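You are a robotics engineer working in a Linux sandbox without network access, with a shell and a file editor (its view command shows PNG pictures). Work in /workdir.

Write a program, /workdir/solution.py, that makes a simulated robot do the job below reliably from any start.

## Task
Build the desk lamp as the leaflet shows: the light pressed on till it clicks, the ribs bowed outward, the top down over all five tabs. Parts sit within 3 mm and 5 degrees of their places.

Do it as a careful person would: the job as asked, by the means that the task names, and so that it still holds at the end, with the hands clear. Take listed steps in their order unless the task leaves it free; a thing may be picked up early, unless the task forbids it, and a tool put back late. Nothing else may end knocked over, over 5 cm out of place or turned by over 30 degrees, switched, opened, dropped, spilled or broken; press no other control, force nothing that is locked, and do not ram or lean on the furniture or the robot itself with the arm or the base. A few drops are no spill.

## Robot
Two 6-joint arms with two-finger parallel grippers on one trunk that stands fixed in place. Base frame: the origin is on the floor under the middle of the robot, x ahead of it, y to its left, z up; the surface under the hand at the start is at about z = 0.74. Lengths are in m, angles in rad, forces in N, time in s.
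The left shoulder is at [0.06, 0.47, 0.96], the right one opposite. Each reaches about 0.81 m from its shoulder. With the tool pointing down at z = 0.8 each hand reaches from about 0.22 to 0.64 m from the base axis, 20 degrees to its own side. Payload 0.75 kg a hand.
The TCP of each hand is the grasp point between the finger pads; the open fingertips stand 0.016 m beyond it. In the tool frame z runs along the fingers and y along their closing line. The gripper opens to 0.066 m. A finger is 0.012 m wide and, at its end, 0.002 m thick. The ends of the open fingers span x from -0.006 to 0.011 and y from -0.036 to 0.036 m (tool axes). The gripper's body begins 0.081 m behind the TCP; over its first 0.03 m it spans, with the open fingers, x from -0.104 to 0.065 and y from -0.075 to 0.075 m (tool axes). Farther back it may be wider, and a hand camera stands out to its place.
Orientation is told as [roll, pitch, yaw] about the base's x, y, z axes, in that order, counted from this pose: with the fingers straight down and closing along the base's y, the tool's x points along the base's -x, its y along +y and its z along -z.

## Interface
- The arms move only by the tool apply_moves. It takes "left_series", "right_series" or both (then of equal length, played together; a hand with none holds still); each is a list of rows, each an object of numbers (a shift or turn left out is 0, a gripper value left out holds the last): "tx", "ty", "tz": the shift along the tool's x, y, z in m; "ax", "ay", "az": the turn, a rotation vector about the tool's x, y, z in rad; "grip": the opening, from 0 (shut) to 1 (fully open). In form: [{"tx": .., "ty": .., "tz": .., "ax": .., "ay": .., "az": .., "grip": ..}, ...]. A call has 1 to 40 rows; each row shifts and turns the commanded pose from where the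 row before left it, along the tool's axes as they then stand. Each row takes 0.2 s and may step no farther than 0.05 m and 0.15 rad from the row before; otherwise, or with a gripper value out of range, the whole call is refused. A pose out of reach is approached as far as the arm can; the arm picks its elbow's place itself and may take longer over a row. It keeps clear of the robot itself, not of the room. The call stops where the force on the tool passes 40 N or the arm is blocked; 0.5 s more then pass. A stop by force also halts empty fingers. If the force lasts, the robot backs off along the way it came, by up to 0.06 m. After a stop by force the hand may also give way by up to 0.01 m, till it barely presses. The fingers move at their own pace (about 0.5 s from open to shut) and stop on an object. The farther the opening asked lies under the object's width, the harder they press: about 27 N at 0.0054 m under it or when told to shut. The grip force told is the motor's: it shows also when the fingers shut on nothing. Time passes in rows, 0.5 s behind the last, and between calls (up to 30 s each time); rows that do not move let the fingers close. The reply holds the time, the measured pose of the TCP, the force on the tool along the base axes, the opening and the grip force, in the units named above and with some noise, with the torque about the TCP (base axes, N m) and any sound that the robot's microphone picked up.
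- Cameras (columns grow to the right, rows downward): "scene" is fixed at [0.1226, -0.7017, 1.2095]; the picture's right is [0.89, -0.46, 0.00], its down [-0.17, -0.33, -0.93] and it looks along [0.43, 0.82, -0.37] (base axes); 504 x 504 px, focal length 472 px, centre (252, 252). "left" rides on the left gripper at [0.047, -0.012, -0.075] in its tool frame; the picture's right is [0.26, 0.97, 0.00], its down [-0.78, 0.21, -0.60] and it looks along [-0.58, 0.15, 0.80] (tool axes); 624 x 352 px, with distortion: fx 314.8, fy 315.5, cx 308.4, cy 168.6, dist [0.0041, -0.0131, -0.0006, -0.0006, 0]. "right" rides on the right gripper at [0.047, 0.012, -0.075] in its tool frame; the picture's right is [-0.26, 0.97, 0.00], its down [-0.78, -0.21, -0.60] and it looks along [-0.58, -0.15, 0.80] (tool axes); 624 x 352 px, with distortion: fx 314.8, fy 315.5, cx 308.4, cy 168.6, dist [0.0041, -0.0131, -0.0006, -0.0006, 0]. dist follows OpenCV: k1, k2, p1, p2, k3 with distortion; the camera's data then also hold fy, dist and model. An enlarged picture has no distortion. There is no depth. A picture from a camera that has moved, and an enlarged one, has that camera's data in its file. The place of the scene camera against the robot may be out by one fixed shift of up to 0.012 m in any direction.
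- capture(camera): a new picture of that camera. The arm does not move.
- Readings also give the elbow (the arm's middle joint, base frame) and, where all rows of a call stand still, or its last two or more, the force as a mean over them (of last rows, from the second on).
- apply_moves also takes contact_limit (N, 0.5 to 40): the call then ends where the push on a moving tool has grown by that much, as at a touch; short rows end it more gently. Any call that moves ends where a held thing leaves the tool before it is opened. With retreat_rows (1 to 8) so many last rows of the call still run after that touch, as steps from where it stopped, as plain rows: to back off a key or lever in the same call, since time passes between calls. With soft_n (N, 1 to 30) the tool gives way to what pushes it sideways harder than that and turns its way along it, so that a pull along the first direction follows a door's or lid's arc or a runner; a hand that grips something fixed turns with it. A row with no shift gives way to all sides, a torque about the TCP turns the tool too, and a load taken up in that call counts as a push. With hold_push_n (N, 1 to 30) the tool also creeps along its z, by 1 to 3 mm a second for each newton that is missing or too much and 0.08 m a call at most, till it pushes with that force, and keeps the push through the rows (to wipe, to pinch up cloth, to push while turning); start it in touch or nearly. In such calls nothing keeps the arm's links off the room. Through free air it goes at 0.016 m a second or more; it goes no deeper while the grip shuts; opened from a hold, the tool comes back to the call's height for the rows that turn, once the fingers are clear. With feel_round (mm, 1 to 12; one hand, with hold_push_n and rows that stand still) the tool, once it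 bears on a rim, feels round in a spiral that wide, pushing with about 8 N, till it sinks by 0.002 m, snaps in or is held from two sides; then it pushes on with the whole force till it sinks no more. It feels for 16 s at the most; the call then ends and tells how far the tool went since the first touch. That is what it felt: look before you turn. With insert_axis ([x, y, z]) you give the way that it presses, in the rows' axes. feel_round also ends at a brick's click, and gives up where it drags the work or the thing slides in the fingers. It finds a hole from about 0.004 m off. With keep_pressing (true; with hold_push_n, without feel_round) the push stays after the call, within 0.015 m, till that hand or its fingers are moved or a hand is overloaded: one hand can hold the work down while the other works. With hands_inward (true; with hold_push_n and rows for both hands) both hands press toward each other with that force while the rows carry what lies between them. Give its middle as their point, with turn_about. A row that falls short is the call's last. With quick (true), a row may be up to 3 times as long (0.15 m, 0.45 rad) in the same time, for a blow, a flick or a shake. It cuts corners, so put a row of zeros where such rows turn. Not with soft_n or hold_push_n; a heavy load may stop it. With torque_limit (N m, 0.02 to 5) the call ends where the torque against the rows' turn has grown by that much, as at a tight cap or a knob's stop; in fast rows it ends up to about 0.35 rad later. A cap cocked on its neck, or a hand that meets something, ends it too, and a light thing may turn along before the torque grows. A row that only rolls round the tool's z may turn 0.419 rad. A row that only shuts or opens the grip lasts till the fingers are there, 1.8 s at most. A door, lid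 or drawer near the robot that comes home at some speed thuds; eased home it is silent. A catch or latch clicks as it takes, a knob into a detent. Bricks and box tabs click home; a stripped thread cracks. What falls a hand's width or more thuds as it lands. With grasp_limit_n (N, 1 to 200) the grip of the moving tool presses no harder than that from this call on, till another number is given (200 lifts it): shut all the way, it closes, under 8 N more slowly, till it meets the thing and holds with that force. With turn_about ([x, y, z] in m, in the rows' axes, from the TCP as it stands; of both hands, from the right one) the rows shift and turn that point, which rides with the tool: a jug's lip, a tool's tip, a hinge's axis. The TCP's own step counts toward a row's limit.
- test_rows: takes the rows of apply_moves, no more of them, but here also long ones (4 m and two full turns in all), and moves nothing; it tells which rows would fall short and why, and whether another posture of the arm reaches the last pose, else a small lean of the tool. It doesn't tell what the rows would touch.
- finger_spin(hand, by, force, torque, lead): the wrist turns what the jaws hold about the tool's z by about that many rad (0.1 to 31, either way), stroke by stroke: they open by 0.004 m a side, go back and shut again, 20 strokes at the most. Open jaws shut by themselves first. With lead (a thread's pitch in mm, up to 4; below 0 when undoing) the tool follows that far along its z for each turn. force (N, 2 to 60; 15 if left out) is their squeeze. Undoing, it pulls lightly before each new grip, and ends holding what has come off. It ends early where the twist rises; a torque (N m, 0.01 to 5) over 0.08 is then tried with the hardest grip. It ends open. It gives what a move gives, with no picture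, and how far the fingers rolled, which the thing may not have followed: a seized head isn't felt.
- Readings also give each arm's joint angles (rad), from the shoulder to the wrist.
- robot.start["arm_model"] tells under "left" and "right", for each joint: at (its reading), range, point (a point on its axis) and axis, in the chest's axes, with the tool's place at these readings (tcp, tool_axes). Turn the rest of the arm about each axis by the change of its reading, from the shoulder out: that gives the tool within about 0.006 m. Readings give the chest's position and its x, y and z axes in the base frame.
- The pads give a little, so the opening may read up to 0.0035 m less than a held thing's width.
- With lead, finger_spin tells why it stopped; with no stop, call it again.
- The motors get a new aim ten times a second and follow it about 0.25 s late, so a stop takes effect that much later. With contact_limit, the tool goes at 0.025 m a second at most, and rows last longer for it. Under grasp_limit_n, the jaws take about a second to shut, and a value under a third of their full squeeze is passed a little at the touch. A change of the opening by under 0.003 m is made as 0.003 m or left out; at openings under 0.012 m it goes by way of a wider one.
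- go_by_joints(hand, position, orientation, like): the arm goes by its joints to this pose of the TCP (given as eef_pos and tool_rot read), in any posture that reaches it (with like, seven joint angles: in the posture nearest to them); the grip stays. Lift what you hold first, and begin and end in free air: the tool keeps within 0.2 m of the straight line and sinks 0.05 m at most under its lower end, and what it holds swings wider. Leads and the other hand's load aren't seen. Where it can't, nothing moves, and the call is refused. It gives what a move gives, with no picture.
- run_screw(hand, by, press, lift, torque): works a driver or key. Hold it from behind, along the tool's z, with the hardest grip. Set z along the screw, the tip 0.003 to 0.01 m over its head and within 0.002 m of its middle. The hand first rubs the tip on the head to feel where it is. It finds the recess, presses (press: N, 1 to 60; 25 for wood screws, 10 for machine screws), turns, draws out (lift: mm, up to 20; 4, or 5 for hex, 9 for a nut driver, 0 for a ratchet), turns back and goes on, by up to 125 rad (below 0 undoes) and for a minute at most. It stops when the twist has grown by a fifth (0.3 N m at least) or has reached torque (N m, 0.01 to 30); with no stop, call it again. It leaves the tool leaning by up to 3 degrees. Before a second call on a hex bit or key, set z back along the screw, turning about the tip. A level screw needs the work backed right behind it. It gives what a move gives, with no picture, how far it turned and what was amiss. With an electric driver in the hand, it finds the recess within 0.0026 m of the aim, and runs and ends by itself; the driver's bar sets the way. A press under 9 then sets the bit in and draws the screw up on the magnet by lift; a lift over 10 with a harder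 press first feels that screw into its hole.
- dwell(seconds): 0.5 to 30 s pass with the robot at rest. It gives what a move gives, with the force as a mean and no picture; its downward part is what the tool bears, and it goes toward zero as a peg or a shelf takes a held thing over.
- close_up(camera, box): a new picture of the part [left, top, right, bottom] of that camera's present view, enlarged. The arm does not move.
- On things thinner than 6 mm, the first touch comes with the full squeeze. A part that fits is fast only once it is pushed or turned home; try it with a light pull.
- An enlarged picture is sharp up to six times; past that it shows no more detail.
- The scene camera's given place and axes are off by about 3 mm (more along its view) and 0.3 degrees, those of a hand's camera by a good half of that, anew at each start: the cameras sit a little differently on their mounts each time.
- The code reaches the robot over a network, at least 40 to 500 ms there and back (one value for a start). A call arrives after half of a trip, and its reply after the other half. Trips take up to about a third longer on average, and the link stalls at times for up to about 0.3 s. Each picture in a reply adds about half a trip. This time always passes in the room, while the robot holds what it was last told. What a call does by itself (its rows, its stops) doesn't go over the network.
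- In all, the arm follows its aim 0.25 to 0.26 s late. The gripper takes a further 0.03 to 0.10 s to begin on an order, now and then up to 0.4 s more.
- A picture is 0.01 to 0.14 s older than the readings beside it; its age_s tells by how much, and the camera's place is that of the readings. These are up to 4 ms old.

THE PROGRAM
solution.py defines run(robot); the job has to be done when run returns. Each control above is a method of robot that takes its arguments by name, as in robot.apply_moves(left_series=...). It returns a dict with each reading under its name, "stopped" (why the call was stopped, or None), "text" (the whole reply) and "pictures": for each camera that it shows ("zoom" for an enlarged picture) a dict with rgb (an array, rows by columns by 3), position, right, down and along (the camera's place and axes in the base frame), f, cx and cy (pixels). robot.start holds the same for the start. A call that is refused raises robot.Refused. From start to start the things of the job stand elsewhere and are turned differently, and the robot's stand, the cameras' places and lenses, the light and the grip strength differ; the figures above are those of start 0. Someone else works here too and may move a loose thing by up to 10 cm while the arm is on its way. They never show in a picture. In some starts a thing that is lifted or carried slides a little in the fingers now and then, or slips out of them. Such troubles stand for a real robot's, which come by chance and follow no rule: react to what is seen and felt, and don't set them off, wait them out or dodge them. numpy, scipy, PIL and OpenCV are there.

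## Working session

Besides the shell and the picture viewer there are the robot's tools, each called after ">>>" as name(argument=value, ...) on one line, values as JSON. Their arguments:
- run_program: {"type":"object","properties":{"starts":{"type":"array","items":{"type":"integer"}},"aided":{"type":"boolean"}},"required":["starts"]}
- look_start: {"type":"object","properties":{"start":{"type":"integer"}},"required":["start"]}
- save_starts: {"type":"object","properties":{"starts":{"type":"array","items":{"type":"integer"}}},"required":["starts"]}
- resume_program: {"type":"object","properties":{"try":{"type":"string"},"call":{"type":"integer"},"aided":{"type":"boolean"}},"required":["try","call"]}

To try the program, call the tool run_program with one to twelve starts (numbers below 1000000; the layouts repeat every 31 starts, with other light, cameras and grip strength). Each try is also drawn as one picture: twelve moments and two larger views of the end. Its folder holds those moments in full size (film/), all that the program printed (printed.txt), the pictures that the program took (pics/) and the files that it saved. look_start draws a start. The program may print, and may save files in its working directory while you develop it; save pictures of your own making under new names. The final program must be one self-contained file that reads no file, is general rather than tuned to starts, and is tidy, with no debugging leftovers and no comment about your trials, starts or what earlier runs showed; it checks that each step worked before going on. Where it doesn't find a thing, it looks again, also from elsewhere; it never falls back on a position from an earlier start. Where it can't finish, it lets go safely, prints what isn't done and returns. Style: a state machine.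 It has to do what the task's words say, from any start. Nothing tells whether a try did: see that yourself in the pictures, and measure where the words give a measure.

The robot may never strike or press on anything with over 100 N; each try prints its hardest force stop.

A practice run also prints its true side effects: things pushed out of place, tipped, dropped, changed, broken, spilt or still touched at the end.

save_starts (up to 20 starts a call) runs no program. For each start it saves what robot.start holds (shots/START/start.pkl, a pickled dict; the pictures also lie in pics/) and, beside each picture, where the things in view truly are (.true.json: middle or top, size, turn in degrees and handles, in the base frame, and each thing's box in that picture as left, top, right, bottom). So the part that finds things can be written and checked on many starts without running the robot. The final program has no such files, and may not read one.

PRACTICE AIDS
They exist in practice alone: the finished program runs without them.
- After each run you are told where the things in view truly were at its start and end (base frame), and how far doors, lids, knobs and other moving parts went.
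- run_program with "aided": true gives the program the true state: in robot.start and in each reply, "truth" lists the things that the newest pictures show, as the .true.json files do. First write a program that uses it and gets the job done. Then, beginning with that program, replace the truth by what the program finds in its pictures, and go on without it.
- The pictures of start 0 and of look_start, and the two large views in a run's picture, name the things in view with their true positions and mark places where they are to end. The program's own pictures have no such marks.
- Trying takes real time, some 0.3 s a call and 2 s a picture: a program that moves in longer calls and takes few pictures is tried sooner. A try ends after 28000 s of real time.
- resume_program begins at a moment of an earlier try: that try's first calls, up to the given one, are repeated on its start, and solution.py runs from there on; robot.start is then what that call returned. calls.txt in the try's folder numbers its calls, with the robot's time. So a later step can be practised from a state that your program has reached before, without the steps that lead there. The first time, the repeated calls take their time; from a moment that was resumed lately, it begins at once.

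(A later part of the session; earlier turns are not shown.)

```bash
cd /workdir/dev; cat p4_plan.py; cat harness.py cfg.py
```

```text
from p3_arm import *  # DBG


# ---------------------------------------------------------------- room and reach

TIP = np.array([3.0, 0.0, 16.0]) * MM      # the middle between the fingertips, in the tool's frame
PINCH = {"base": (16 * MM, 0.5 * MM), "top": (34 * MM, 4 * MM),      # width and height at which a part is taken
         "light": (49 * MM, 6 * MM), "tube": (56 * MM, 88 * MM)}
RIB_GRASP = pose(np.diag([1.0, -1.0, -1.0]), np.array([6.0, 0.0, 74.0]) * MM)
LEAFLET_FOOT, LEAFLET_SLOPE, LEAFLET_TOP = 0.61, 0.3, 1.01


def hand_points(opening):
    """Points on the outside of the gripper, in the tool's frame."""
    half = opening / MM / 2
    fingers = [(3 - s / 22 + i * (5 + s / 3), j * (half + out), 16 - s) for s in (0, 22, 44, 66)
               for i in (-1, 1) for j in (-1, 1) for out in (0.07 * s, 2 + 0.37 * s)]
    rail = [(x, y, z) for x, z in ((-16, -75), (22, -75), (-36, -95), (30, -95)) for y in range(-76, 77, 38)]
    camera = [(x, y, z) for x, z in ((45, -73), (65, -80)) for y in (-30, 0, 30)]
    bracket = [(x, y, z) for x, z in ((-40, -85), (-70, -108), (-102, -95), (-118, -118)) for y in (-22, 22)]
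    return np.vstack([np.array(fingers + rail + camera + bracket) * MM, ring(48, -150, 8), ring(48, -200, 8)])


def posts(part, T):
    """The room that a part takes, as upright cylinders: x, y, radius and the height of the top."""
    if part.name == "block":
        centres = carry(T, [(0, y, 0) for y in np.linspace(-0.09, 0.09, 7)])
        return np.array([(x, y, 0.039, TABLE + part.height) for x, y, _ in centres])
    return np.array([(T[0, 3], T[1, 3], part.radius, T[2, 3] - part.level + TABLE + part.height)])


def swept(part, A, B):
    return np.vstack([posts(part, T) for T in [A] + between(A, B)])


def gap(one, other):
    if not len(one) or not len(other):
        return 1.0
    return (norm(one[:, None, :2] - other[None, :, :2]) - one[:, None, 2] - other[None, :, 2]).min()


def apart(points, obstacles):
    """How far these points stay from the obstacles and above the table."""
    aside = norm(points[:, None, :2] - obstacles[None, :, :2]) - obstacles[:, 2]
    above = points[:, None, 2] - obstacles[:, 3]
    distances = np.hypot(np.maximum(aside, 0), np.maximum(above, 0)) + np.minimum(np.maximum(aside, above), 0)
    return min(distances.min(initial=1.0), points[:, 2].min() - TABLE)


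def clearance(T, opening, obstacles, wall):
    """How far the gripper at T stays from the obstacles, the table and the leaflet behind them."""
    points = carry(T, hand_points(opening))
    before = np.maximum(wall + LEAFLET_SLOPE * (points[:, 2] - TABLE) - points[:, 0], points[:, 2] - LEAFLET_TOP)
    points[:32, 2] = np.maximum(points[:32, 2], TABLE + 0.015)
    return min(apart(points, obstacles), before.min() + 0.01)


def backed(T, by):
    return T @ pose(None, (0, 0, -by))


def raised(side, T, z):
    """T at that height or above, drawn toward the shoulder as far as the arm needs."""
    T = shifted(T, UP * max(0.0, z - T[2, 3]))
    wrist = T[:3, 3] - T[:3, 2] * HAND - SHOULDER[side]
    excess = norm(wrist[:2]) - np.sqrt((WRIST_REACH - MM) ** 2 - wrist[2] ** 2)
    return shifted(T, -max(0.0, excess) * unit(wrist * (1, 1, 0)))


def pinch(side, part, T, turn, lean):
    """The tool pose that takes a round part, turned from the arm's own direction and leaning outward."""
    R = tool_axes(bearing(side, T[:3, 3]) + turn, lean)
    return pose(R, T[:3, 3] + UP * (PINCH[part.name][1] + 5 * MM * np.sin(lean)) - R @ TIP)


def opening_for(part):
    return min(Arm.OPENING, PINCH[part.name][0] + 0.024)


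def pinch_serves(side, part, places, turn, lean, obstacles, least):
    """Whether this grasp can take the part at its first place and bring it to the others."""
    first = pinch(side, part, places[0], turn, lean)
    grasps = [T @ inverse(places[0]) @ first for T in places]
    way = [backed(first, 0.08)] + between(backed(first, 0.08), first) + between(first, grasps[-1])
    if not reaches(side, *way) or not all(reaches(side, shifted(T, 0.05 * UP)) for T in grasps):
        return False
    wall = max(LEAFLET_FOOT, places[0][0, 3] + part.radius)
    return all(clearance(backed(T, by), opening_for(part), obstacles, wall) > least
               for T in grasps for by in (0, 0.04, 0.08))


def choose_pinch(side, part, places, obstacles, leans=(0.0, 0.3, 0.5, 0.65, 0.8)):
    """The most upright grasp, as turn and lean, that serves at all these places of the part."""
    for least in (0.012, 0.004):
        for lean in leans:
            for turn in (0, 0.3, -0.3, 0.45, -0.45, 0.6, -0.6, 0.9, -0.9, 1.3, -1.3, 1.7, -1.7):
                if pinch_serves(side, part, places, turn, lean, obstacles, least):
                    return turn, lean
    return None


def free_places(part, T, keep_out, later):
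    """Places for a loose part, the nearest first, where the left hand can take it straight from above."""
    places = grid_poses(np.arange(0.28, 0.56, 0.025), np.arange(-0.05, 0.62, 0.025), part.level)
    for place in places[np.argsort(norm(places[:, :3, 3] - T[:3, 3]))]:
        if (0.29 < norm(place[:2, 3] - SHOULDER["left"][:2]) < 0.545 and place[0, 3] - part.radius > 0.25
                and gap(posts(part, place), keep_out) > 0.025 and choose_pinch("left", part, [place], later, (0.0,))):
            yield place


def plan_shift(part, T, obstacles, keep_out, later):
    """Which arm brings a loose part to which free place, with which grasp; None if neither can."""
    for side in ("left", "right"):
        if choose_pinch(side, part, [T], obstacles):
            for place, _ in zip(free_places(part, T, keep_out, later), range(40)):
                place = place @ flat_pose(0, 0, 0, yaw_of(T) + bearing(side, place[:3, 3]) - bearing(side, T[:3, 3]))
                grasp = choose_pinch(side, part, [T, place], obstacles)
                if grasp:
                    return side, place, grasp
    return None


def block_grasp(T):
    """The right hand takes the block across its width at its right end, leaning away from the ribs."""
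    along = T[:3, 1] * np.sign(T[1, 1])
    R = tool_axes(np.arctan2(along[1], along[0]), 0.8)
    return pose(R, T[:3, 3] - 0.097 * along - 0.010 * UP - R @ TIP)


def block_posture(A, B):
    """Whether the right wrist is flipped to slide the block from A to B; None if the arm cannot do it."""
    first, last = block_grasp(A), block_grasp(B)
    way = [backed(first, 0.09)] + between(backed(first, 0.09), first) + between(first, last) + between(last, backed(last, 0.09))
    return next((flip for flip in (False, True) if reaches("right", *way, flip=flip)), None)


def slot_pose(base, k):
    """Where the k-th rib stands in the base."""
    return base @ flat_pose(0, 0, 0, k * FIFTH) @ flat_pose(SLOT_RADIUS, 0, 0)


def slots_in_reach(base, spare=0.0):
    grasps = [slot_pose(base, k) @ RIB_GRASP for k in range(5)]
    return all(reaches("left", shifted(T, by * UP) @ flat_pose(0, 0, 0, roll), spare=spare)
               for T in grasps for by in (0, 0.16) for roll in (-0.06, 0.06))


def ribs_in_reach(block, seats, spare=0.0):
    return all(reaches("left", shifted(block @ RIB_SEATS[k] @ RIB_GRASP, 0.05 * UP), spare=spare) for k in seats)


def block_goal(block, seats, obstacles):
    """The nearest place for the block from which the left hand can take every rib."""
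    part, yaw = block_with(()), yaw_of(block)
    places = grid_poses(np.arange(0.29, 0.46, 0.02), np.arange(-0.02, 0.2, 0.02), part.level, yaw + np.arange(-2, 3) * 0.2)
    costs = norm(places[:, :3, 3] - block[:3, 3]) + 0.15 * norm(places[:, :3, 0] - block[:3, 0])
    for T in places[np.argsort(costs)]:
        if (ribs_in_reach(T, seats, 0.018) and posts(part, T)[:, 0].min() > 0.275
                and gap(swept(part, block, T), obstacles) > 0.012 and block_posture(block, T) is not None):
            return T
    return None


def base_goal(base, lane, block, loose):
    """Where to build: within easy reach of the left arm, clear of the block's lane, and with as
    little as may be in the way. The base is turned so that no slot needs the wrist's blind angle."""
    best, least = None, np.inf
    for T in grid_poses(np.arange(0.30, 0.53, 0.02), np.arange(0.14, 0.5, 0.02), BASE.level):
        distance = norm(T[:2, 3] - SHOULDER["left"][:2])
        if not 0.36 < distance < 0.465 or gap(posts(BASE, T), lane) < 0.025:
            continue
        off = wrap(yaw_of(base) - bearing("left", T[:3, 3]), FIFTH)
        T = T @ flat_pose(0, 0, 0, yaw_of(base) - off + np.copysign(max(abs(off), 0.4), off))
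        way = swept(BASE, base, T)
        if gap(way, block) < min(0.015, gap(posts(BASE, base), block) - MM):
            continue
        cost = norm(T[:3, 3] - base[:3, 3]) + 2 * abs(distance - 0.42) + 0.3 * sum(gap(way, x) < 0.015 for x in loose)
        if cost < least:
            best, least = T, cost
    return best
"""Development-only wrapper: notes, overlays, logs and checkpoints."""
import pickle, io, os, time, traceback, numpy as np, cv2
class Dev:
    def __init__(s,robot):
        s._r=robot; s.start=robot.start; s.Refused=robot.Refused; s.log=[]; s.n=0; s.view=None; s.views=[]; s.t=robot.start.get('time_s',0)
        s.f=open('notes.txt','w'); os.makedirs('ov',exist_ok=True); s.truth=robot.start.get('truth'); s.t0=time.time(); s.tag=''
    def note(s,*a):
        def fm(x):
            if isinstance(x,np.ndarray): return '['+' '.join('%.1f'%v if abs(x).max()>=1.5 else '%.3f'%v if abs(x).max()<1.5 and len(x)<4 and False else '%.2f'%v for v in x.ravel())+']'
            if isinstance(x,(float,np.floating)): return '%.3f'%x if abs(x)<2 else '%.1f'%x
            return str(x)
        print('%d|%.0f'%(s.n,s.t),*[fm(x) for x in a],file=s.f,flush=True)
    def flush(s):
        if s.view is not None:
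            import dbg
            im=dbg.overlay(s.view); cv2.imwrite('ov/%04d.jpg'%s.view.n,im[...,::-1],[1,92]); s.view=None
    def keep(s,view,data):
        s.flush(); view.n=s.n; s.view=view
        np.save('ov/%04d.npy'%s.n,data['rgb'])
        s.views.append(dict({k:v for k,v in data.items() if k!='rgb'},n=s.n,pose=view.pose,q=view.q,side=view.side,truth=s.truth,tag=s.tag,mat=(data['rgb'][0,0]+4.0)/view.colour[0,0]-4))
    def true(s,name):
        return [t for t in (s.truth or []) if t['name']==name]
    def __getattr__(s,name):
        if name.startswith('__'): raise AttributeError(name)
        f=getattr(s._r,name)
        def call(**k):
            s.n+=1
            try: r=f(**k)
            except s.Refused as e: s.note('REFUSED',name,e); raise
            s.t=r.get('time_s',s.t)
            if r.get('truth') is not None and r.get('pictures'): s.truth=r['truth']
            s.log.append((s.n,name,k,{a:b for a,b in r.items() if a!='pictures'},s.tag))
            extra=[l for l in r.get('text','').split('\n') if l and not l.startswith(('left_','right_','time_s','chest','left joints','right joints','The left joints','The right joints')) and 'joints allow a turn' not in l and not l.startswith(('stops so far','stopped in'))] if name not in('capture','close_up') else []
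            if extra or r.get('stopped'): s.note('  >>',r.get('stopped'),'|',' / '.join(extra)[:400])
            return r
        return call
    def checkpoint(s,job,name):
        s.tag=name; s.note('==',name,'real %.0f'%(time.time()-s.t0))
        p=pickle.Pickler(open('ck_%04d_%s.pkl'%(s.n,name),'wb')); p.persistent_id=lambda o:'robot' if o is s else None
        p.dump((job,name,s.n))
    def restore(s,file):
        u=pickle.Unpickler(open(file,'rb')); u.persistent_load=lambda i:s
        job,name,s.n=u.load()
        import p2_vision as V
        job.parts={"base": V.BASE, "light": V.PUCK, "tube": V.TUBE, "top": V.TOP, "block": V.block_with(job.seats)}
        return job,name
    def save(s):
        s.flush(); pickle.dump((s.log,s.views),open('log.pkl','wb'))
def main(robot,Job):
    import json
    cfg=json.load(open('/workdir/dev/cfg.json')); dev=Dev(robot); dev.cfg=cfg
    try:
        if robot.start['time_s']>1:
            best=None
            for f in cfg['resume'].values():
                job,name=dev.restore(f)
                d=sum(np.linalg.norm(np.subtract(a.reply[k+'_eef_pos'],robot.start[k+'_eef_pos'])) for k,a in job.arms.items())
                if best is None or d<best[0]: best=d,f
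            job,name=dev.restore(best[1]); dev.note('resumed',best,os.getcwd())
            if cfg.get('x'):
                import importlib; importlib.import_module(cfg['x']).experiment(job)
            else: job.run(getattr(job,cfg.get('state') or name))
        else:
            job=Job(dev); job.run(job.survey)
    except SystemExit: pass
    except Exception as e: traceback.print_exc(file=dev.f); print("CRASH",repr(e))
    finally: dev.save()
def views(run):
    from p2_vision import View
    log,vs=pickle.load(open(f'/workdir/runs/{run}/log.pkl','rb')); return log,{v['n']:dict(v,run=run) for v in vs}
def view(d):
    from p2_vision import View
    v=View(dict(d,rgb=np.load(f"/workdir/runs/{d['run']}/ov/{d['n']:04d}.npy")),d['pose'],d['mat']); v.q=d['q']; v.side=d['side']; return v
#!/usr/bin/env python3
"""cfg.py key=value ... ; resume=run:state picks the last checkpoint of that state"""
import sys,json,glob
c={'resume':{}}
for a in sys.argv[1:]:
    k,v=a.split('=',1)
    if k=='resume':
        for item in v.split(','):
            run,state,*i=item.split(':'); f=sorted(glob.glob(f'/workdir/runs/{run}/ck_*_{state}.pkl'))[int(i[0]) if i else -1]
            c['resume'][run.split('start')[1].split('_')[0]]=f; print(run,'call',int(f.split('ck_')[1][:4]))
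    else:
        try: c[k]=json.loads(v)
        except: c[k]=v
json.dump(c,open('/workdir/dev/cfg.json','w'))
```

```bash
cd /workdir/dev; sed -n 1,380p p5_job.py
```

```text
from p4_plan import *  # DBG


# ---------------------------------------------------------------- the job

ON_TABLE = np.array([10 * MM, 10 * MM, 1.5 * MM, 0.005, 0.005, 0.1])     # how far a fit may stray from its guess
IN_HAND = np.array([3 * MM, 3 * MM, 2 * MM, 0.03, 0.03, 0.03])
ANYHOW = np.array([0.03, 0.03, 0.03, 0.1, 0.1, 0.1])
NOTHING = np.zeros((0, 4))
CRUISE = 0.985
PARK = {"left": pose(tool_axes(0.0), (0.33, 0.52, 1.03)), "right": pose(tool_axes(0.0), (0.31, -0.45, 1.03))}
SURVEY = (("right", 0.29, -0.33, 0.0), ("right", 0.28, -0.18, 0.0), ("left", 0.28, 0.12, -0.35),
          ("left", 0.26, 0.15, 0.05), ("left", 0.27, 0.35, 0.0), ("left", 0.30, 0.55, 0.0))
SURVEY_SHIFTS = ((0.0, 0.0, 0.0), (0.04, 0.04, 0.25), (-0.03, 0.02, -0.25))
STATIONS = {"left": ((0, -0.3, 0.3), (0.8, -0.1, 0.3), (-0.8, -0.1, 0.3), (0, 0.3, 0.38)),      # turn, lean, distance
            "right": ((0, -0.1, 0.33), (0.6, 0.3, 0.36), (-0.6, 0.2, 0.33), (0, 0.5, 0.5))}
ALL_ROUND = ((0, -0.3, 0.28), (1.3, -0.2, 0.28), (2.5, -0.2, 0.28), (-1.3, -0.2, 0.28), (-2.5, -0.2, 0.28))
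LEAST_MATCH = {"base": 0.5, "top": 0.62, "light": 0.6, "tube": 0.3, "block": 0.42}
RIM = {"light": 9 * MM, "tube": 20 * MM, "rib": RIB_TAB, "top": 12 * MM}      # how far over its seat a part bears if it misses
TAPS = [(0, 0)] + [(r * np.sin(a), r * np.cos(a)) for r, turn in ((1.0, 0), (1.8, 0.8), (2.4, 0))
                   for a in turn + np.array([0, 2, 1, 3]) * np.pi / 2]
MOST_TROUBLES = 12


class Job:
    """The state machine. Each state does one step, checks it and names the next; a step that does
    not work out leads to recover, after which decide goes on from how things then stand."""

    def __init__(self, robot):
        self.robot = robot
        self.calibration = Calibration({side: inverse(read_pose(robot.start, side))
                                        @ camera_pose(robot.start["pictures"][side]) for side in SHOULDER})
        self.arms = {side: Arm(robot, side, self.calibration) for side in SHOULDER}
        self.left, self.right = self.arms["left"], self.arms["right"]
        self.seats = list(range(5))       # the block's seats that still hold a rib
        self.ribs = []                    # the ribs in the base, as their directions from its middle
        self.parts = {"base": BASE, "light": PUCK, "tube": TUBE, "top": TOP, "block": block_with(self.seats)}
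        self.at = {}                      # where the parts are that stand on the table by themselves
        self.fitted = []                  # the round parts that are on the lamp
        self.load = None                  # what a hand carries
        self.block_home = None
        self.troubles = 0

    def run(self, state):
        while state is not None:
            self.robot.checkpoint(self, state.__name__)  # DBG
            if state.__name__ == self.robot.cfg.get("stop"): return  # DBG
            try:
                state = state()
            except (Trouble, self.robot.Refused) as trouble:
                print(f"{state.__name__}: {trouble}")
                self.robot.note("!! TROUBLE", state.__name__, trouble)  # DBG
                self.troubles += 1
                state = None if state == self.give_up else self.recover if self.troubles < MOST_TROUBLES else self.give_up
        print("Not done: " + ", ".join(self.undone()) if self.undone() else "The lamp is built.")

    def undone(self):
        steps = [f"the {name} is not on the lamp" for name in ("light", "tube", "top") if name not in self.fitted]
        steps += [f"{5 - len(self.ribs)} of the ribs are not in the base"] * (len(self.ribs) < 5)
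        return steps + ["the block is not back in its place"] * self.block_away()

    # ------------------------------------------------------------ what stands where

    def slot(self, direction):
        """The base's slot that lies nearest to this direction from its middle."""
        return slot_pose(self.at["base"], round((direction - yaw_of(self.at["base"])) / FIFTH))

    def free_slot(self):
        return self.slot(self.ribs[-1] + FIFTH if self.ribs else 0.0)

    def block_away(self):
        if self.block_home is None or "block" not in self.at:
            return False
        return norm(self.at["block"][:2, 3] - self.block_home[:2, 3]) > 0.02 or \
            abs(wrap(yaw_of(self.at["block"]) - yaw_of(self.block_home), np.pi)) > 0.2

    def obstacles(self, *but):
        rows = [posts(self.parts[name], T) for name, T in self.at.items() if name not in but]
        if self.fitted and "base" in self.at and "base" not in but:
            height = RIB_TOP + 0.01 if self.ribs else self.parts[self.fitted[-1]].height
            rows.append([(*self.at["base"][:2, 3], 0.078 if self.ribs else 0.03, BASE.level + height)])
        return np.vstack(rows + [NOTHING])

    def bodies(self, *but):
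        """Convex bodies of the things that may hide an edge."""
        bodies = [carry(T, self.parts[name].hull) for name, T in self.at.items() if name in ("light", "tube") and name not in but]
        bodies += [carry(self.seat_of(name), self.parts[name].hull) for name in self.fitted if name not in but]
        ribs = [self.slot(direction) for direction in self.ribs if "ribs" not in but]
        if "block" in self.at and "block" not in but:
            ribs += [self.at["block"] @ RIB_SEATS[k] for k in self.seats]
        return bodies + [carry(T, RIB_CORNERS) for T in ribs]

    def seat_of(self, name):
        return shifted(self.at["base"], UP * (RIB_BODY + 6 * MM if name == "top" else 0.0))

    def place_for_block(self, obstacles):
        goal = block_goal(self.at["block"], self.seats, obstacles)
        if goal is None:
            raise Trouble("there is no place for the block within the left hand's reach")
        return goal

    def lane(self):
        """The room that the block needs on its way to the left hand."""
        return swept(self.parts["block"], self.at["block"], self.place_for_block(NOTHING))

    def set_seats(self, seats):
        self.seats, self.parts["block"] = seats, block_with(seats)

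    # ------------------------------------------------------------ getting about

    def travel(self, arm, T, flip=False):
        """Brings the empty hand to T, over everything on the table."""
        if arm.target[2, 3] < CRUISE - 0.02:
            arm.move(raised(arm.side, arm.target, CRUISE))
        over = raised(arm.side, T, CRUISE)
        q = backward(arm.shoulder, over)
        arm.swing(self.calibration.joints(arm.side, over, flipped(q) if flip else q))
        if T[2, 3] < CRUISE:
            arm.move(T)

    def park(self, arm):
        if norm(arm.target[:3, 3] - PARK[arm.side][:3, 3]) > 0.03:
            self.travel(arm, PARK[arm.side])

    def bring(self, place):
        """Carries the load to a pose, just over what stands on the way."""
        load, obstacles = self.load, self.obstacles()
        arm, first, last = load.arm, load.arm.target, place @ inverse(load.held)
        for level in np.arange(min(first[2, 3], last[2, 3]), 1.05, 0.01):
            stops = [raised(arm.side, first, level), raised(arm.side, last, level), last]
            if all(clearance(T, arm.width, obstacles, 1.0) > 0.012 and apart(carry(T @ load.held, load.hull), obstacles) > 0.012
                   for T in [stops[0]] + between(*stops[:2], 0.015, 0.2)):
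                break
        self.robot.note("  bring at", level)  # DBG
        arm.anchor()
        arm.move(*(B for A, B in zip([first] + stops, stops) if norm(difference(A, B)) > 1e-4))
        load.check()

    def view_from_above(self, arm, point, turn, lean, distance):
        """Goes to where the camera sees the point between the fingers; False if the arm cannot."""
        self.park(self.right if arm is self.left else self.left)
        mount = self.calibration.mounts[arm.side]
        for more in np.arange(0, 1.1, 0.1):
            R = tool_axes(bearing(arm.side, point) + turn, lean + more)
            for farther in (0.0, 0.03, 0.06, 0.1):
                sight = (distance + farther) * mount[:3, :3] @ unit(np.array([0, -0.15, 1]))
                T = pose(R, point - R @ (sight + mount[:3, 3]))
                if reaches(arm.side, T) and T[2, 3] > 0.935 and 0.2 < T[0, 3] < 0.6:
                    self.travel(arm, T)
                    return True
        return False

    # ------------------------------------------------------------ looking

    def sight_base(self, arm, stations, least):
        """Looks at the base from these stations and lets the calibration learn from it."""
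        for station in stations:
            near = self.at["base"]
            if not self.view_from_above(arm, near[:3, 3], *station):
                continue
            slack = 0.03 if self.calibration.looks(arm.side) > 1 else 0.07
            view = arm.look(near[:3, 3], BASE.radius + slack)
            T, match = spot(view, BASE, near[:2, 3], (slack, slack))
            if match < 0.35:
                raise Trouble("the base is not where it was")
            T, share, count = fit(view, BASE.edges, T, ANYHOW, 6 * MM, self.bodies())
            if share > 0.6 and count > 100:
                self.at["base"] = self.calibration.learn(arm.side, view.q, inverse(view.pose) @ T)
            self.robot.note("  sight", arm.side, match, share, count, "d", (T[:3, 3] - near[:3, 3]) / MM, "tilt", tilt_of(T) / DEG, "rise", self.calibration.rise)  # DBG
        if self.calibration.looks(arm.side, here=True) < least:
            raise Trouble(f"the {arm.side} camera did not see the base well enough")

    def find(self, name, views):
        """Takes the best match for a part in these views, apart from where other parts stand."""
        part, least = self.parts[name], LEAST_MATCH[name]
        for view in views:
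            view.pose = self.calibration.camera(view.side, view.q)
            T, match = spot(view, part)
            if match > least and gap(posts(part, T), self.obstacles(name)) > -0.02:
                least, self.at[name] = match, T
        if name not in self.at:
            raise Trouble(f"the {name} is not to be seen")
        self.robot.note("  spotted", name, least, self.at[name][:3, 3] / MM)  # DBG

    def check_table(self, arm):
        """Makes sure that no part in view has left its place."""
        view = arm.look()
        for name, T in self.at.items():
            if (view.classes(carry(T, ring(14) + self.parts[name].middle * (name != "block"))) == MAT).mean() > 0.7:
                raise Trouble(f"the {name} is not where it was")

    def measure(self, arm, name, slack=0.0):
        """Measures a part on the table from where the arm is; slack is how far off it may be."""
        part, T = self.parts[name], self.at[name]
        view = arm.look(carry(T, part.middle), np.hypot(part.radius, part.height / 3) + 0.006 + slack)
        match = 1.0  # DBG
        if slack:
            T, match = spot(view, part, T[:2, 3], (slack, slack))
            if match < LEAST_MATCH[name] - 0.1:
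                self.robot.note("  match", match)  # DBG
                raise Trouble(f"the {name} is not where it was")
        edges = clear_of_ribs(part.edges, carry(inverse(T), view.pose[:3, 3]), self.seats if name == "block" else ())
        T, share, count = fit(view, edges, T, ON_TABLE, 5 * MM, self.bodies(name))
        self.robot.note("  measure", name, match, share, count, "d", (T[:3, 3] - self.at[name][:3, 3]) / MM, "tilt", tilt_of(T) / DEG)  # DBG
        if share < 0.33 or count < 30:
            raise Trouble(f"the {name} is not where it was")
        yaw = yaw_of(self.at[name])
        self.at[name] = flat_pose(*T[:3, 3], yaw + (wrap(yaw_of(T) - yaw, part.period) if part.period else 0))
        return self.at[name]

    def measure_rib(self, guess, spread, reach):
        """Measures a rib that stands in the block, from close above it."""
        view = self.left.look(carry(guess, (0.006, 0, 0.06)), 0.065)
        T, share, count = fit(view, RIB_EDGES[RIB_EDGES[:, 2] > MM], guess, spread, reach)
        self.robot.note("  rib", share, count, difference(guess, T)[:3] / MM, difference(guess, T)[3:] / DEG)  # DBG
        if share < 0.35:
            raise Trouble("the rib is not where it was")
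        return T

    def sight_seat(self):
        """Measures the load, which may have slid in the fingers, and its seat, which it hangs just over."""
        load, arm, base = self.load, self.left, self.at["base"]
        T = load.pose
        if load.name == "rib":
            slot = self.free_slot()
            view = arm.look(carry(slot, (-0.018, 0, 0)), 0.06)
        else:
            view = arm.look(carry(T, self.parts[load.name].middle), 0.08)
        spread = np.array([5 * MM, 5 * MM, 2 * MM, 0.01, 0.01, 0.03])
        seen, share, count = fit(view, BASE.edges, base, spread, 3 * MM, self.bodies() + [carry(T, load.hull)])
        self.robot.note("  base here", share, count, difference(base, seen) * 1000)  # DBG
        if load.name in ("light", "tube") and share < 0.5:
            raise Trouble("the base is not where it was")
        error = seen @ inverse(base) if share > 0.6 and count > 30 else np.eye(4)
        if load.name != "rib":
            T, share, count = fit(view, self.parts[load.name].edges, T, IN_HAND, 5 * MM)
            self.robot.note("  held", share, count, difference(load.pose, T) * 1000)  # DBG
            if share > 0.4:
                load.held = inverse(arm.tool) @ T
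            return error @ self.seat_for_load()
        for view, reach in ((view, 3 * MM), (arm.look(carry(T, (0.008, 0.002, -0.004)), 0.0), 1.2 * MM)):
            rows = rib_silhouette(carry(inverse(T), view.pose[:3, 3]), BLONDNESS)
            spread = np.array([3 * MM, 3 * MM, 1.0 * MM, 0.01, 0.02, 0.01])
            T, share, count = fit(view, rows[rows[:, 2] < 0.1], load.pose, spread, reach, start=T)
            self.robot.note("  held", share, count, difference(load.pose @ pose(None, -RIB_TAB * UP), T @ pose(None, -RIB_TAB * UP)) * 1000)  # DBG
        load.held = inverse(arm.tool) @ T
        spread = np.array([2 * MM, 2 * MM, 0.1 * MM, 0.001, 0.001, 0.01])
        seen, share, count = fit(view, SLOT_EDGES, error @ slot, spread, 2.5 * MM, [carry(T, part) for part in RIB_PIECES])
        self.robot.note("  slot", share, count, difference(error @ slot, seen) * 1000)  # DBG
        return seen if share > 0.5 else error @ slot

    # ------------------------------------------------------------ taking and leaving

    def take(self, arm, name, turn, lean):
        """Grips a round part."""
        part = self.parts[name]
        self.view_from_above(arm, carry(self.at[name], part.middle), turn, max(lean - 0.3, -0.2), 0.27)
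        self.check_table(arm)
        grasp = pinch(arm.side, part, self.measure(arm, name, 0.025), turn, lean)
        near = backed(grasp, TABLE + part.height - part.level - PINCH[name][1] + 0.012)
        arm.move(backed(near, 0.04), near, opening=opening_for(part))
        arm.settle(near, 1.5 * MM, 2)
        grasp = pinch(arm.side, part, self.measure(arm, name), turn, lean)
        arm.move(grasp, speed=0.06)
        self.robot.note("  at grasp", difference(grasp, arm.tool)[:3] / MM, difference(grasp, arm.tool)[3:] / DEG)  # DBG
        width = arm.grip(0.0, 12 if name == "tube" else 200)
        self.robot.note("  gripped", name, width / MM, arm.reply[arm.side + "_gripper_force"])  # DBG
        if abs(width + MM - PINCH[name][0]) > 4 * MM:
            raise Trouble(f"the fingers missed the {name}")
        T = self.measure(arm, name)
        self.robot.note("  in hand", name, (inverse(arm.tool) @ T)[:3, 3] / MM)  # DBG
        return T

    def lift(self, arm, name, turn, lean):
        self.load = Load(arm, name, self.take(arm, name, turn, lean), self.parts[name].hull)
        del self.at[name]

    def leave(self, arm, wider=0.022):
        """Lets go and draws the hand back."""
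        self.load = None
        arm.relax()
        arm.grip(arm.width + wider)
        arm.move(backed(arm.target, 0.09), speed=0.09)
        arm.anchor()
        arm.grip(Arm.OPENING)

    def put_down(self, place):
        """Stands the carried round part on the table."""
        load = self.load
        self.bring(shifted(place, 0.008 * UP))
        load.arm.move(shifted(place, -0.003 * UP) @ inverse(load.held), speed=0.03)
        self.at[load.name] = place
        self.leave(load.arm)

    def shift(self, name, keep_out, later, insist=True):
        """Moves a loose part to a free place where the left hand can take it from above."""
        def plan(obstacles):
            return plan_shift(self.parts[name], self.at[name], obstacles, np.vstack([obstacles, keep_out]), later)

        chosen = plan(self.obstacles(name))
        if chosen is None:
            return self.make_way(name, plan) if insist else None
        side, place, grasp = chosen
        self.robot.note("  shift", name, side, place[:3, 3] / MM, grasp)  # DBG
        self.lift(self.arms[side], name, *grasp)
        self.put_down(place)
        return self.decide

    def make_way(self, name, plan):
        """Moves the thing that keeps the hands from a part; plan tells what can be done among given obstacles."""
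        around = np.array([(*self.at[name][:2, 3], self.parts[name].radius + 0.13, CRUISE)])
        for other in ("tube", "top", "light"):
            if other != name and other in self.at and plan(self.obstacles(name, other)):
                if self.shift(other, around, self.obstacles(other), insist=False):
                    return self.decide
        block = self.at["block"]
        for back in (0.05, 0.1, 0.15):
            goal = shifted(block, -back * block[:3, 1] * np.sign(block[1, 1]))
            if block_posture(block, goal) is not None and \
                    plan(np.vstack([self.obstacles(name, "block"), posts(self.parts["block"], goal)])):
                self.look_at_block()
                return self.slide_block(goal)
        raise Trouble(f"the hands cannot get at the {name}")

    def slide_block(self, goal):
        arm, flip = self.right, block_posture(self.at["block"], goal)
        if flip is None:
            raise Trouble("the right arm cannot slide the block")
        if self.block_home is None:
            self.block_home = self.at["block"]
        self.travel(arm, backed(block_grasp(self.at["block"]), 0.09), flip)
        for back in (0.09, 0.035):
            near = backed(block_grasp(self.at["block"]), back)
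            arm.move(near, speed=0.08)
            arm.settle(near, 1.0 * MM, 2)
            self.measure(arm, "block")
        arm.move(block_grasp(self.at["block"]), speed=0.05)
        if abs(arm.grip(0.0, 200) - 0.059) > 4 * MM:
            raise Trouble("the fingers missed the block")
        held = inverse(arm.tool) @ self.at["block"]
        arm.move(goal @ inverse(held), speed=0.07)
        T = arm.tool @ held
        self.robot.note("  slid block", difference(goal, T)[:3] / MM, difference(goal, T)[3:] / DEG, arm.width / MM)  # DBG
        self.at["block"] = flat_pose(*T[:2, 3], goal[2, 3], yaw_of(T))
        self.leave(arm)
        self.measure(arm, "block")
        return self.decide

    def look_at_block(self):
        self.view_from_above(self.right, self.at["block"][:3, 3] + 0.03 * UP, 0, -0.2, 0.36)
        self.check_table(self.right)
        self.measure(self.right, "block", 0.03)

    # ------------------------------------------------------------ putting a part on the lamp

    def seat_for_load(self):
        """The load's pose on the lamp; a round part is turned as suits the wrist."""
        if self.load.name == "rib":
            return self.free_slot()
        seat = self.seat_of(self.load.name)
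        turn = yaw_of(pose(tool_axes(bearing("left", seat[:3, 3]))) @ self.load.held) - yaw_of(seat)
        return seat @ flat_pose(0, 0, 0, round(turn / FIFTH) * FIFTH if self.load.name == "top" else turn)

    def enter(self, aside=0.0):
        """Taps the load down, in widening rounds, till it sinks into its seat; returns the seat."""
        load, arm, rim = self.load, self.left, RIM[self.load.name]
        seat = self.seat_for_load()

        def over(x, y, z):
            return seat @ flat_pose(x, y, z) @ inverse(load.held)

        self.bring(seat @ flat_pose(0.008 * (load.name == "rib"), 0, rim + 0.02))
        for n, (x, y) in enumerate(np.array(TAPS) * MM):
            arm.move(over(0, aside, rim + 7 * MM), speed=0.05)
            seat = self.sight_seat()
            arm.move(over(x, y, rim + 4 * MM), speed=0.05)
            arm.settle(over(x, y, rim + 4 * MM), 1.0 * MM, 2)
            arm.glide(over(x, y, rim - 6 * MM), speed=0.02)
            load.check()
            self.robot.note("  tap", n, difference(seat, load.pose)[:3] / MM - (0, 0, rim / MM), difference(seat, load.pose)[3:] / DEG, arm.force)  # DBG
```

```bash
cd /workdir/dev; sed -n 380,800p p5_job.py
```

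```text
            self.robot.note("  tap", n, difference(seat, load.pose)[:3] / MM - (0, 0, rim / MM), difference(seat, load.pose)[3:] / DEG, arm.force)  # DBG
            if difference(seat, load.pose)[2] < rim - 2.5 * MM:
                return seat
        raise Trouble(f"the {load.name} would not go into its place")

    def lower(self, seat):
        """Lowers the load, which has entered, to the end."""
        load = self.load
        for depth in (3.5 * MM, 7 * MM):
            x, y = difference(seat, load.pose)[:2]
            self.left.glide(seat @ flat_pose(x, y, -depth) @ inverse(load.held), speed=0.03)
            self.robot.note("  lowered", difference(seat, load.pose)[:3] / MM, difference(seat, load.pose)[3:] / DEG, self.left.force)  # DBG
            if difference(seat, load.pose)[2] < 1.5 * MM:
                return
        raise Trouble(f"the {load.name} sticks on its way down")

    # ------------------------------------------------------------ states

    def survey(self):
        """Looks the table over, each time from other places, and finds the parts that are not on the lamp."""
        views, (dx, dy, turn) = [], SURVEY_SHIFTS[self.troubles % len(SURVEY_SHIFTS)]
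        for side, x, y, yaw in SURVEY:
            self.park(self.right if side == "left" else self.left)
            self.travel(self.arms[side], pose(tool_axes(yaw + turn, -0.25), (x + dx, y + dy, 1.08)))
            views.append(self.arms[side].look())
        if "top" not in self.fitted:
            self.at = {}
            self.calibration.base_moved()
            self.find("base", views[2:])
        for arm, least in ((self.left, 2), (self.right, 1)):
            if self.calibration.looks(arm.side) < 3:
                self.sight_base(arm, STATIONS[arm.side], least)
        self.at.pop("block", None)
        for name in ("block", "light", "tube", "top"):
            if name not in self.fitted and not (self.load and self.load.name == name):
                self.find(name, views)
        return self.decide

    def decide(self):
        base = self.at["base"]
        if not self.fitted and not (slots_in_reach(base, 0.015) and gap(posts(BASE, base), self.lane()) > 0.015):
            return self.place_base
        if self.calibration.looks("left", here=True) < 2 and "top" not in self.fitted:
            return self.study_base
        if "light" not in self.fitted or "tube" not in self.fitted:
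            return self.take_part
        if self.seats:
            return self.take_rib if ribs_in_reach(self.at["block"], self.seats) else self.fetch_block
        if len(self.ribs) < 5:
            return self.give_up
        if "top" not in self.fitted:
            return self.take_part
        return self.return_block if self.block_away() else self.inspect

    def place_base(self):
        """Clears the way and slides the base by its stud to where the left hand reaches all its slots."""
        arm, start, lane, loose = self.left, self.at["base"], self.lane(), ("tube", "light", "top")
        site = base_goal(start, lane, posts(self.parts["block"], self.at["block"]),
                         [posts(self.parts[name], self.at[name]) for name in loose])
        if site is None:
            raise Trouble("there is no room for the base")
        way, lamp = swept(BASE, start, site), np.array([(*site[:2, 3], 0.078, BASE.level + RIB_TOP)])
        for name in loose:
            if gap(way, posts(self.parts[name], self.at[name])) < 0.015:
                return self.shift(name, np.vstack([way, lane]) if name == "top" else way,
                                  np.vstack([self.obstacles(name, "base"), lamp if name == "top" else posts(BASE, site)]))
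        plan = partial(choose_pinch, "left", BASE, [start] + between(start, site, 0.05))
        grasp = plan(self.obstacles("base"))
        if grasp is None:
            return self.make_way("base", plan)
        start = self.take(arm, "base", *grasp)
        held = inverse(arm.tool) @ start
        self.calibration.base_moved()
        arm.move(shifted(site, -0.003 * UP) @ inverse(held), speed=0.06)
        self.robot.note("  slid", difference(site, arm.tool @ held)[:3] / MM, arm.width / MM)  # DBG
        self.at["base"] = flat_pose(*(arm.tool @ held)[:2, 3], BASE.level, yaw_of(site))
        self.leave(arm)
        return self.study_base

    def study_base(self):
        self.sight_base(self.left, ALL_ROUND, 2)
        return self.decide

    def take_part(self):
        """Takes the next round part from straight above, having first moved it if that cannot be done."""
        name = next(name for name in ("light", "tube", "top") if name not in self.fitted)
        grasp = choose_pinch("left", self.parts[name], [self.at[name]], self.obstacles(name), (0.0,))
        if grasp is None:
            return self.shift(name, NOTHING, self.obstacles(name))
        self.lift(self.left, name, *grasp)
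        return {"light": self.press_light, "tube": self.set_tube, "top": self.set_top}[name]

    def press_light(self):
        arm, seat = self.left, self.enter()
        rest = arm.aim(arm.q)
        for force in (8, 12, 16, 20, 23):
            arm.send([rest + arm.give(-force * UP, seat[:3, 3])] * 3)
            self.robot.note("  push", force, difference(seat, self.load.pose)[:3] / MM, arm.force)  # DBG
            if "snap" in arm.reply["text"] or "click" in arm.reply["text"]:
                self.fitted.append("light")
                self.leave(arm)
                return self.decide
        raise Trouble("the light did not click")

    def set_tube(self):
        self.lower(self.enter())
        self.leave(self.left)
        self.check_seated("tube")
        return self.decide

    def set_top(self):
        self.lower(self.enter())
        self.leave(self.left)
        self.check_seated("top")
        return self.decide

    def check_seated(self, name):
        part, seat = self.parts[name], self.seat_of(name)
        self.view_from_above(self.left, carry(seat, part.middle), 0.0, -0.3, 0.22)
        view = self.left.look(carry(seat, part.middle), 0.08)
        T, share, count = fit(view, part.edges, seat, 0.5 * ANYHOW, 6 * MM)
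        self.robot.note("  seated", name, share, count, difference(seat, T)[:3] / MM, tilt_of(T) / DEG)  # DBG
        self.fitted.append(name)

    def fetch_block(self):
        """Slides the block to where the left hand reaches its ribs."""
        lane = self.lane()
        if gap(lane, posts(TOP, self.at["top"])) < 0.015:
            return self.shift("top", lane, self.obstacles("top", "block"))
        self.look_at_block()
        return self.slide_block(self.place_for_block(self.obstacles("block")))

    def return_block(self):
        self.look_at_block()
        turns = round((yaw_of(self.at["block"]) - yaw_of(self.block_home)) / np.pi)
        return self.slide_block(self.block_home @ flat_pose(0, 0, 0, turns * np.pi))

    def take_rib(self):
        arm, seat = self.left, RIB_SEATS[self.seats[-1]]
        middle = carry(self.at["block"], (0, 0.6 * seat[1, 3], 0.04))
        self.view_from_above(arm, middle, wrap(yaw_of(self.at["block"]) + np.pi - bearing("left", middle)), -0.2, 0.3)
        rib = self.measure(arm, "block", 0.02) @ seat
        near = backed(rib @ RIB_GRASP, 0.082)
        arm.move(near, opening=0.022)
        arm.settle(near, 1.5 * MM, 2)
        rib = self.measure_rib(rib, np.array([4 * MM, 4 * MM, 1.5 * MM, 0.02, 0.01, 0.02]), 5 * MM)
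        arm.move(rib @ RIB_GRASP, speed=0.06)
        arm.settle(rib @ RIB_GRASP, 1.0 * MM, 2)
        rib = self.measure_rib(rib, np.array([2 * MM, 2 * MM, 1.5 * MM, 0.02, 0.01, 0.02]), 3 * MM)
        x, _, z, _, pitch, _ = difference(RIB_GRASP, inverse(rib) @ arm.tool)
        self.robot.note("  before", difference(RIB_GRASP, inverse(rib) @ arm.tool) * 1000)  # DBG
        if not 1.5 * MM < arm.grip(0.0, 200) < 6 * MM:
            raise Trouble("the fingers missed the rib")
        self.load = Load(arm, "rib", arm.tool @ inverse(RIB_GRASP @ motion([x, 0, z, 0, pitch, 0])), RIB_CORNERS)
        arm.move(shifted(arm.target, 0.03 * UP), speed=0.03)
        self.load.check()
        self.set_seats(self.seats[:-1])
        return self.set_rib

    def set_rib(self):
        arm, slot = self.left, self.enter(aside=-5 * MM)
        self.lower(slot)
        self.leave(arm, 0.013)
        self.ribs.append(yaw_of(slot))
        view = arm.look(carry(slot, (0.006, 0, 0.06)), 0.065)
        rows = rib_silhouette(carry(inverse(slot), view.pose[:3, 3]), BLONDNESS)
        T, share, count = fit(view, rows[rows[:, 2] > MM], slot, np.array([2 * MM, 2 * MM, 3 * MM, 0.04, 0.04, 0.02]), 4 * MM)
        self.robot.note("  stands", share, count, difference(slot, T)[:3] / MM, difference(slot, T)[3:] / DEG)  # DBG
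        return self.decide

    def inspect(self):
        for arm in self.arms.values():
            self.park(arm)
        return None

    def recover(self):
        """Frees the hands and lifts them clear."""
        load = self.load
        if load and load.slipped():
            self.load = None
        elif load and load.name == "rib":
            load.arm.move(raised("left", load.arm.target, 1.03))
            return self.set_rib
        elif load:
            self.put_down(load.origin)
        for arm in self.arms.values():
            if arm.target[2, 3] < CRUISE - 0.02:
                arm.relax()
                arm.grip(arm.width + 0.018)
                arm.glide(raised(arm.side, arm.target, CRUISE), speed=0.1)
            arm.grip(Arm.OPENING)
        return self.survey

    def give_up(self):
        return None
```

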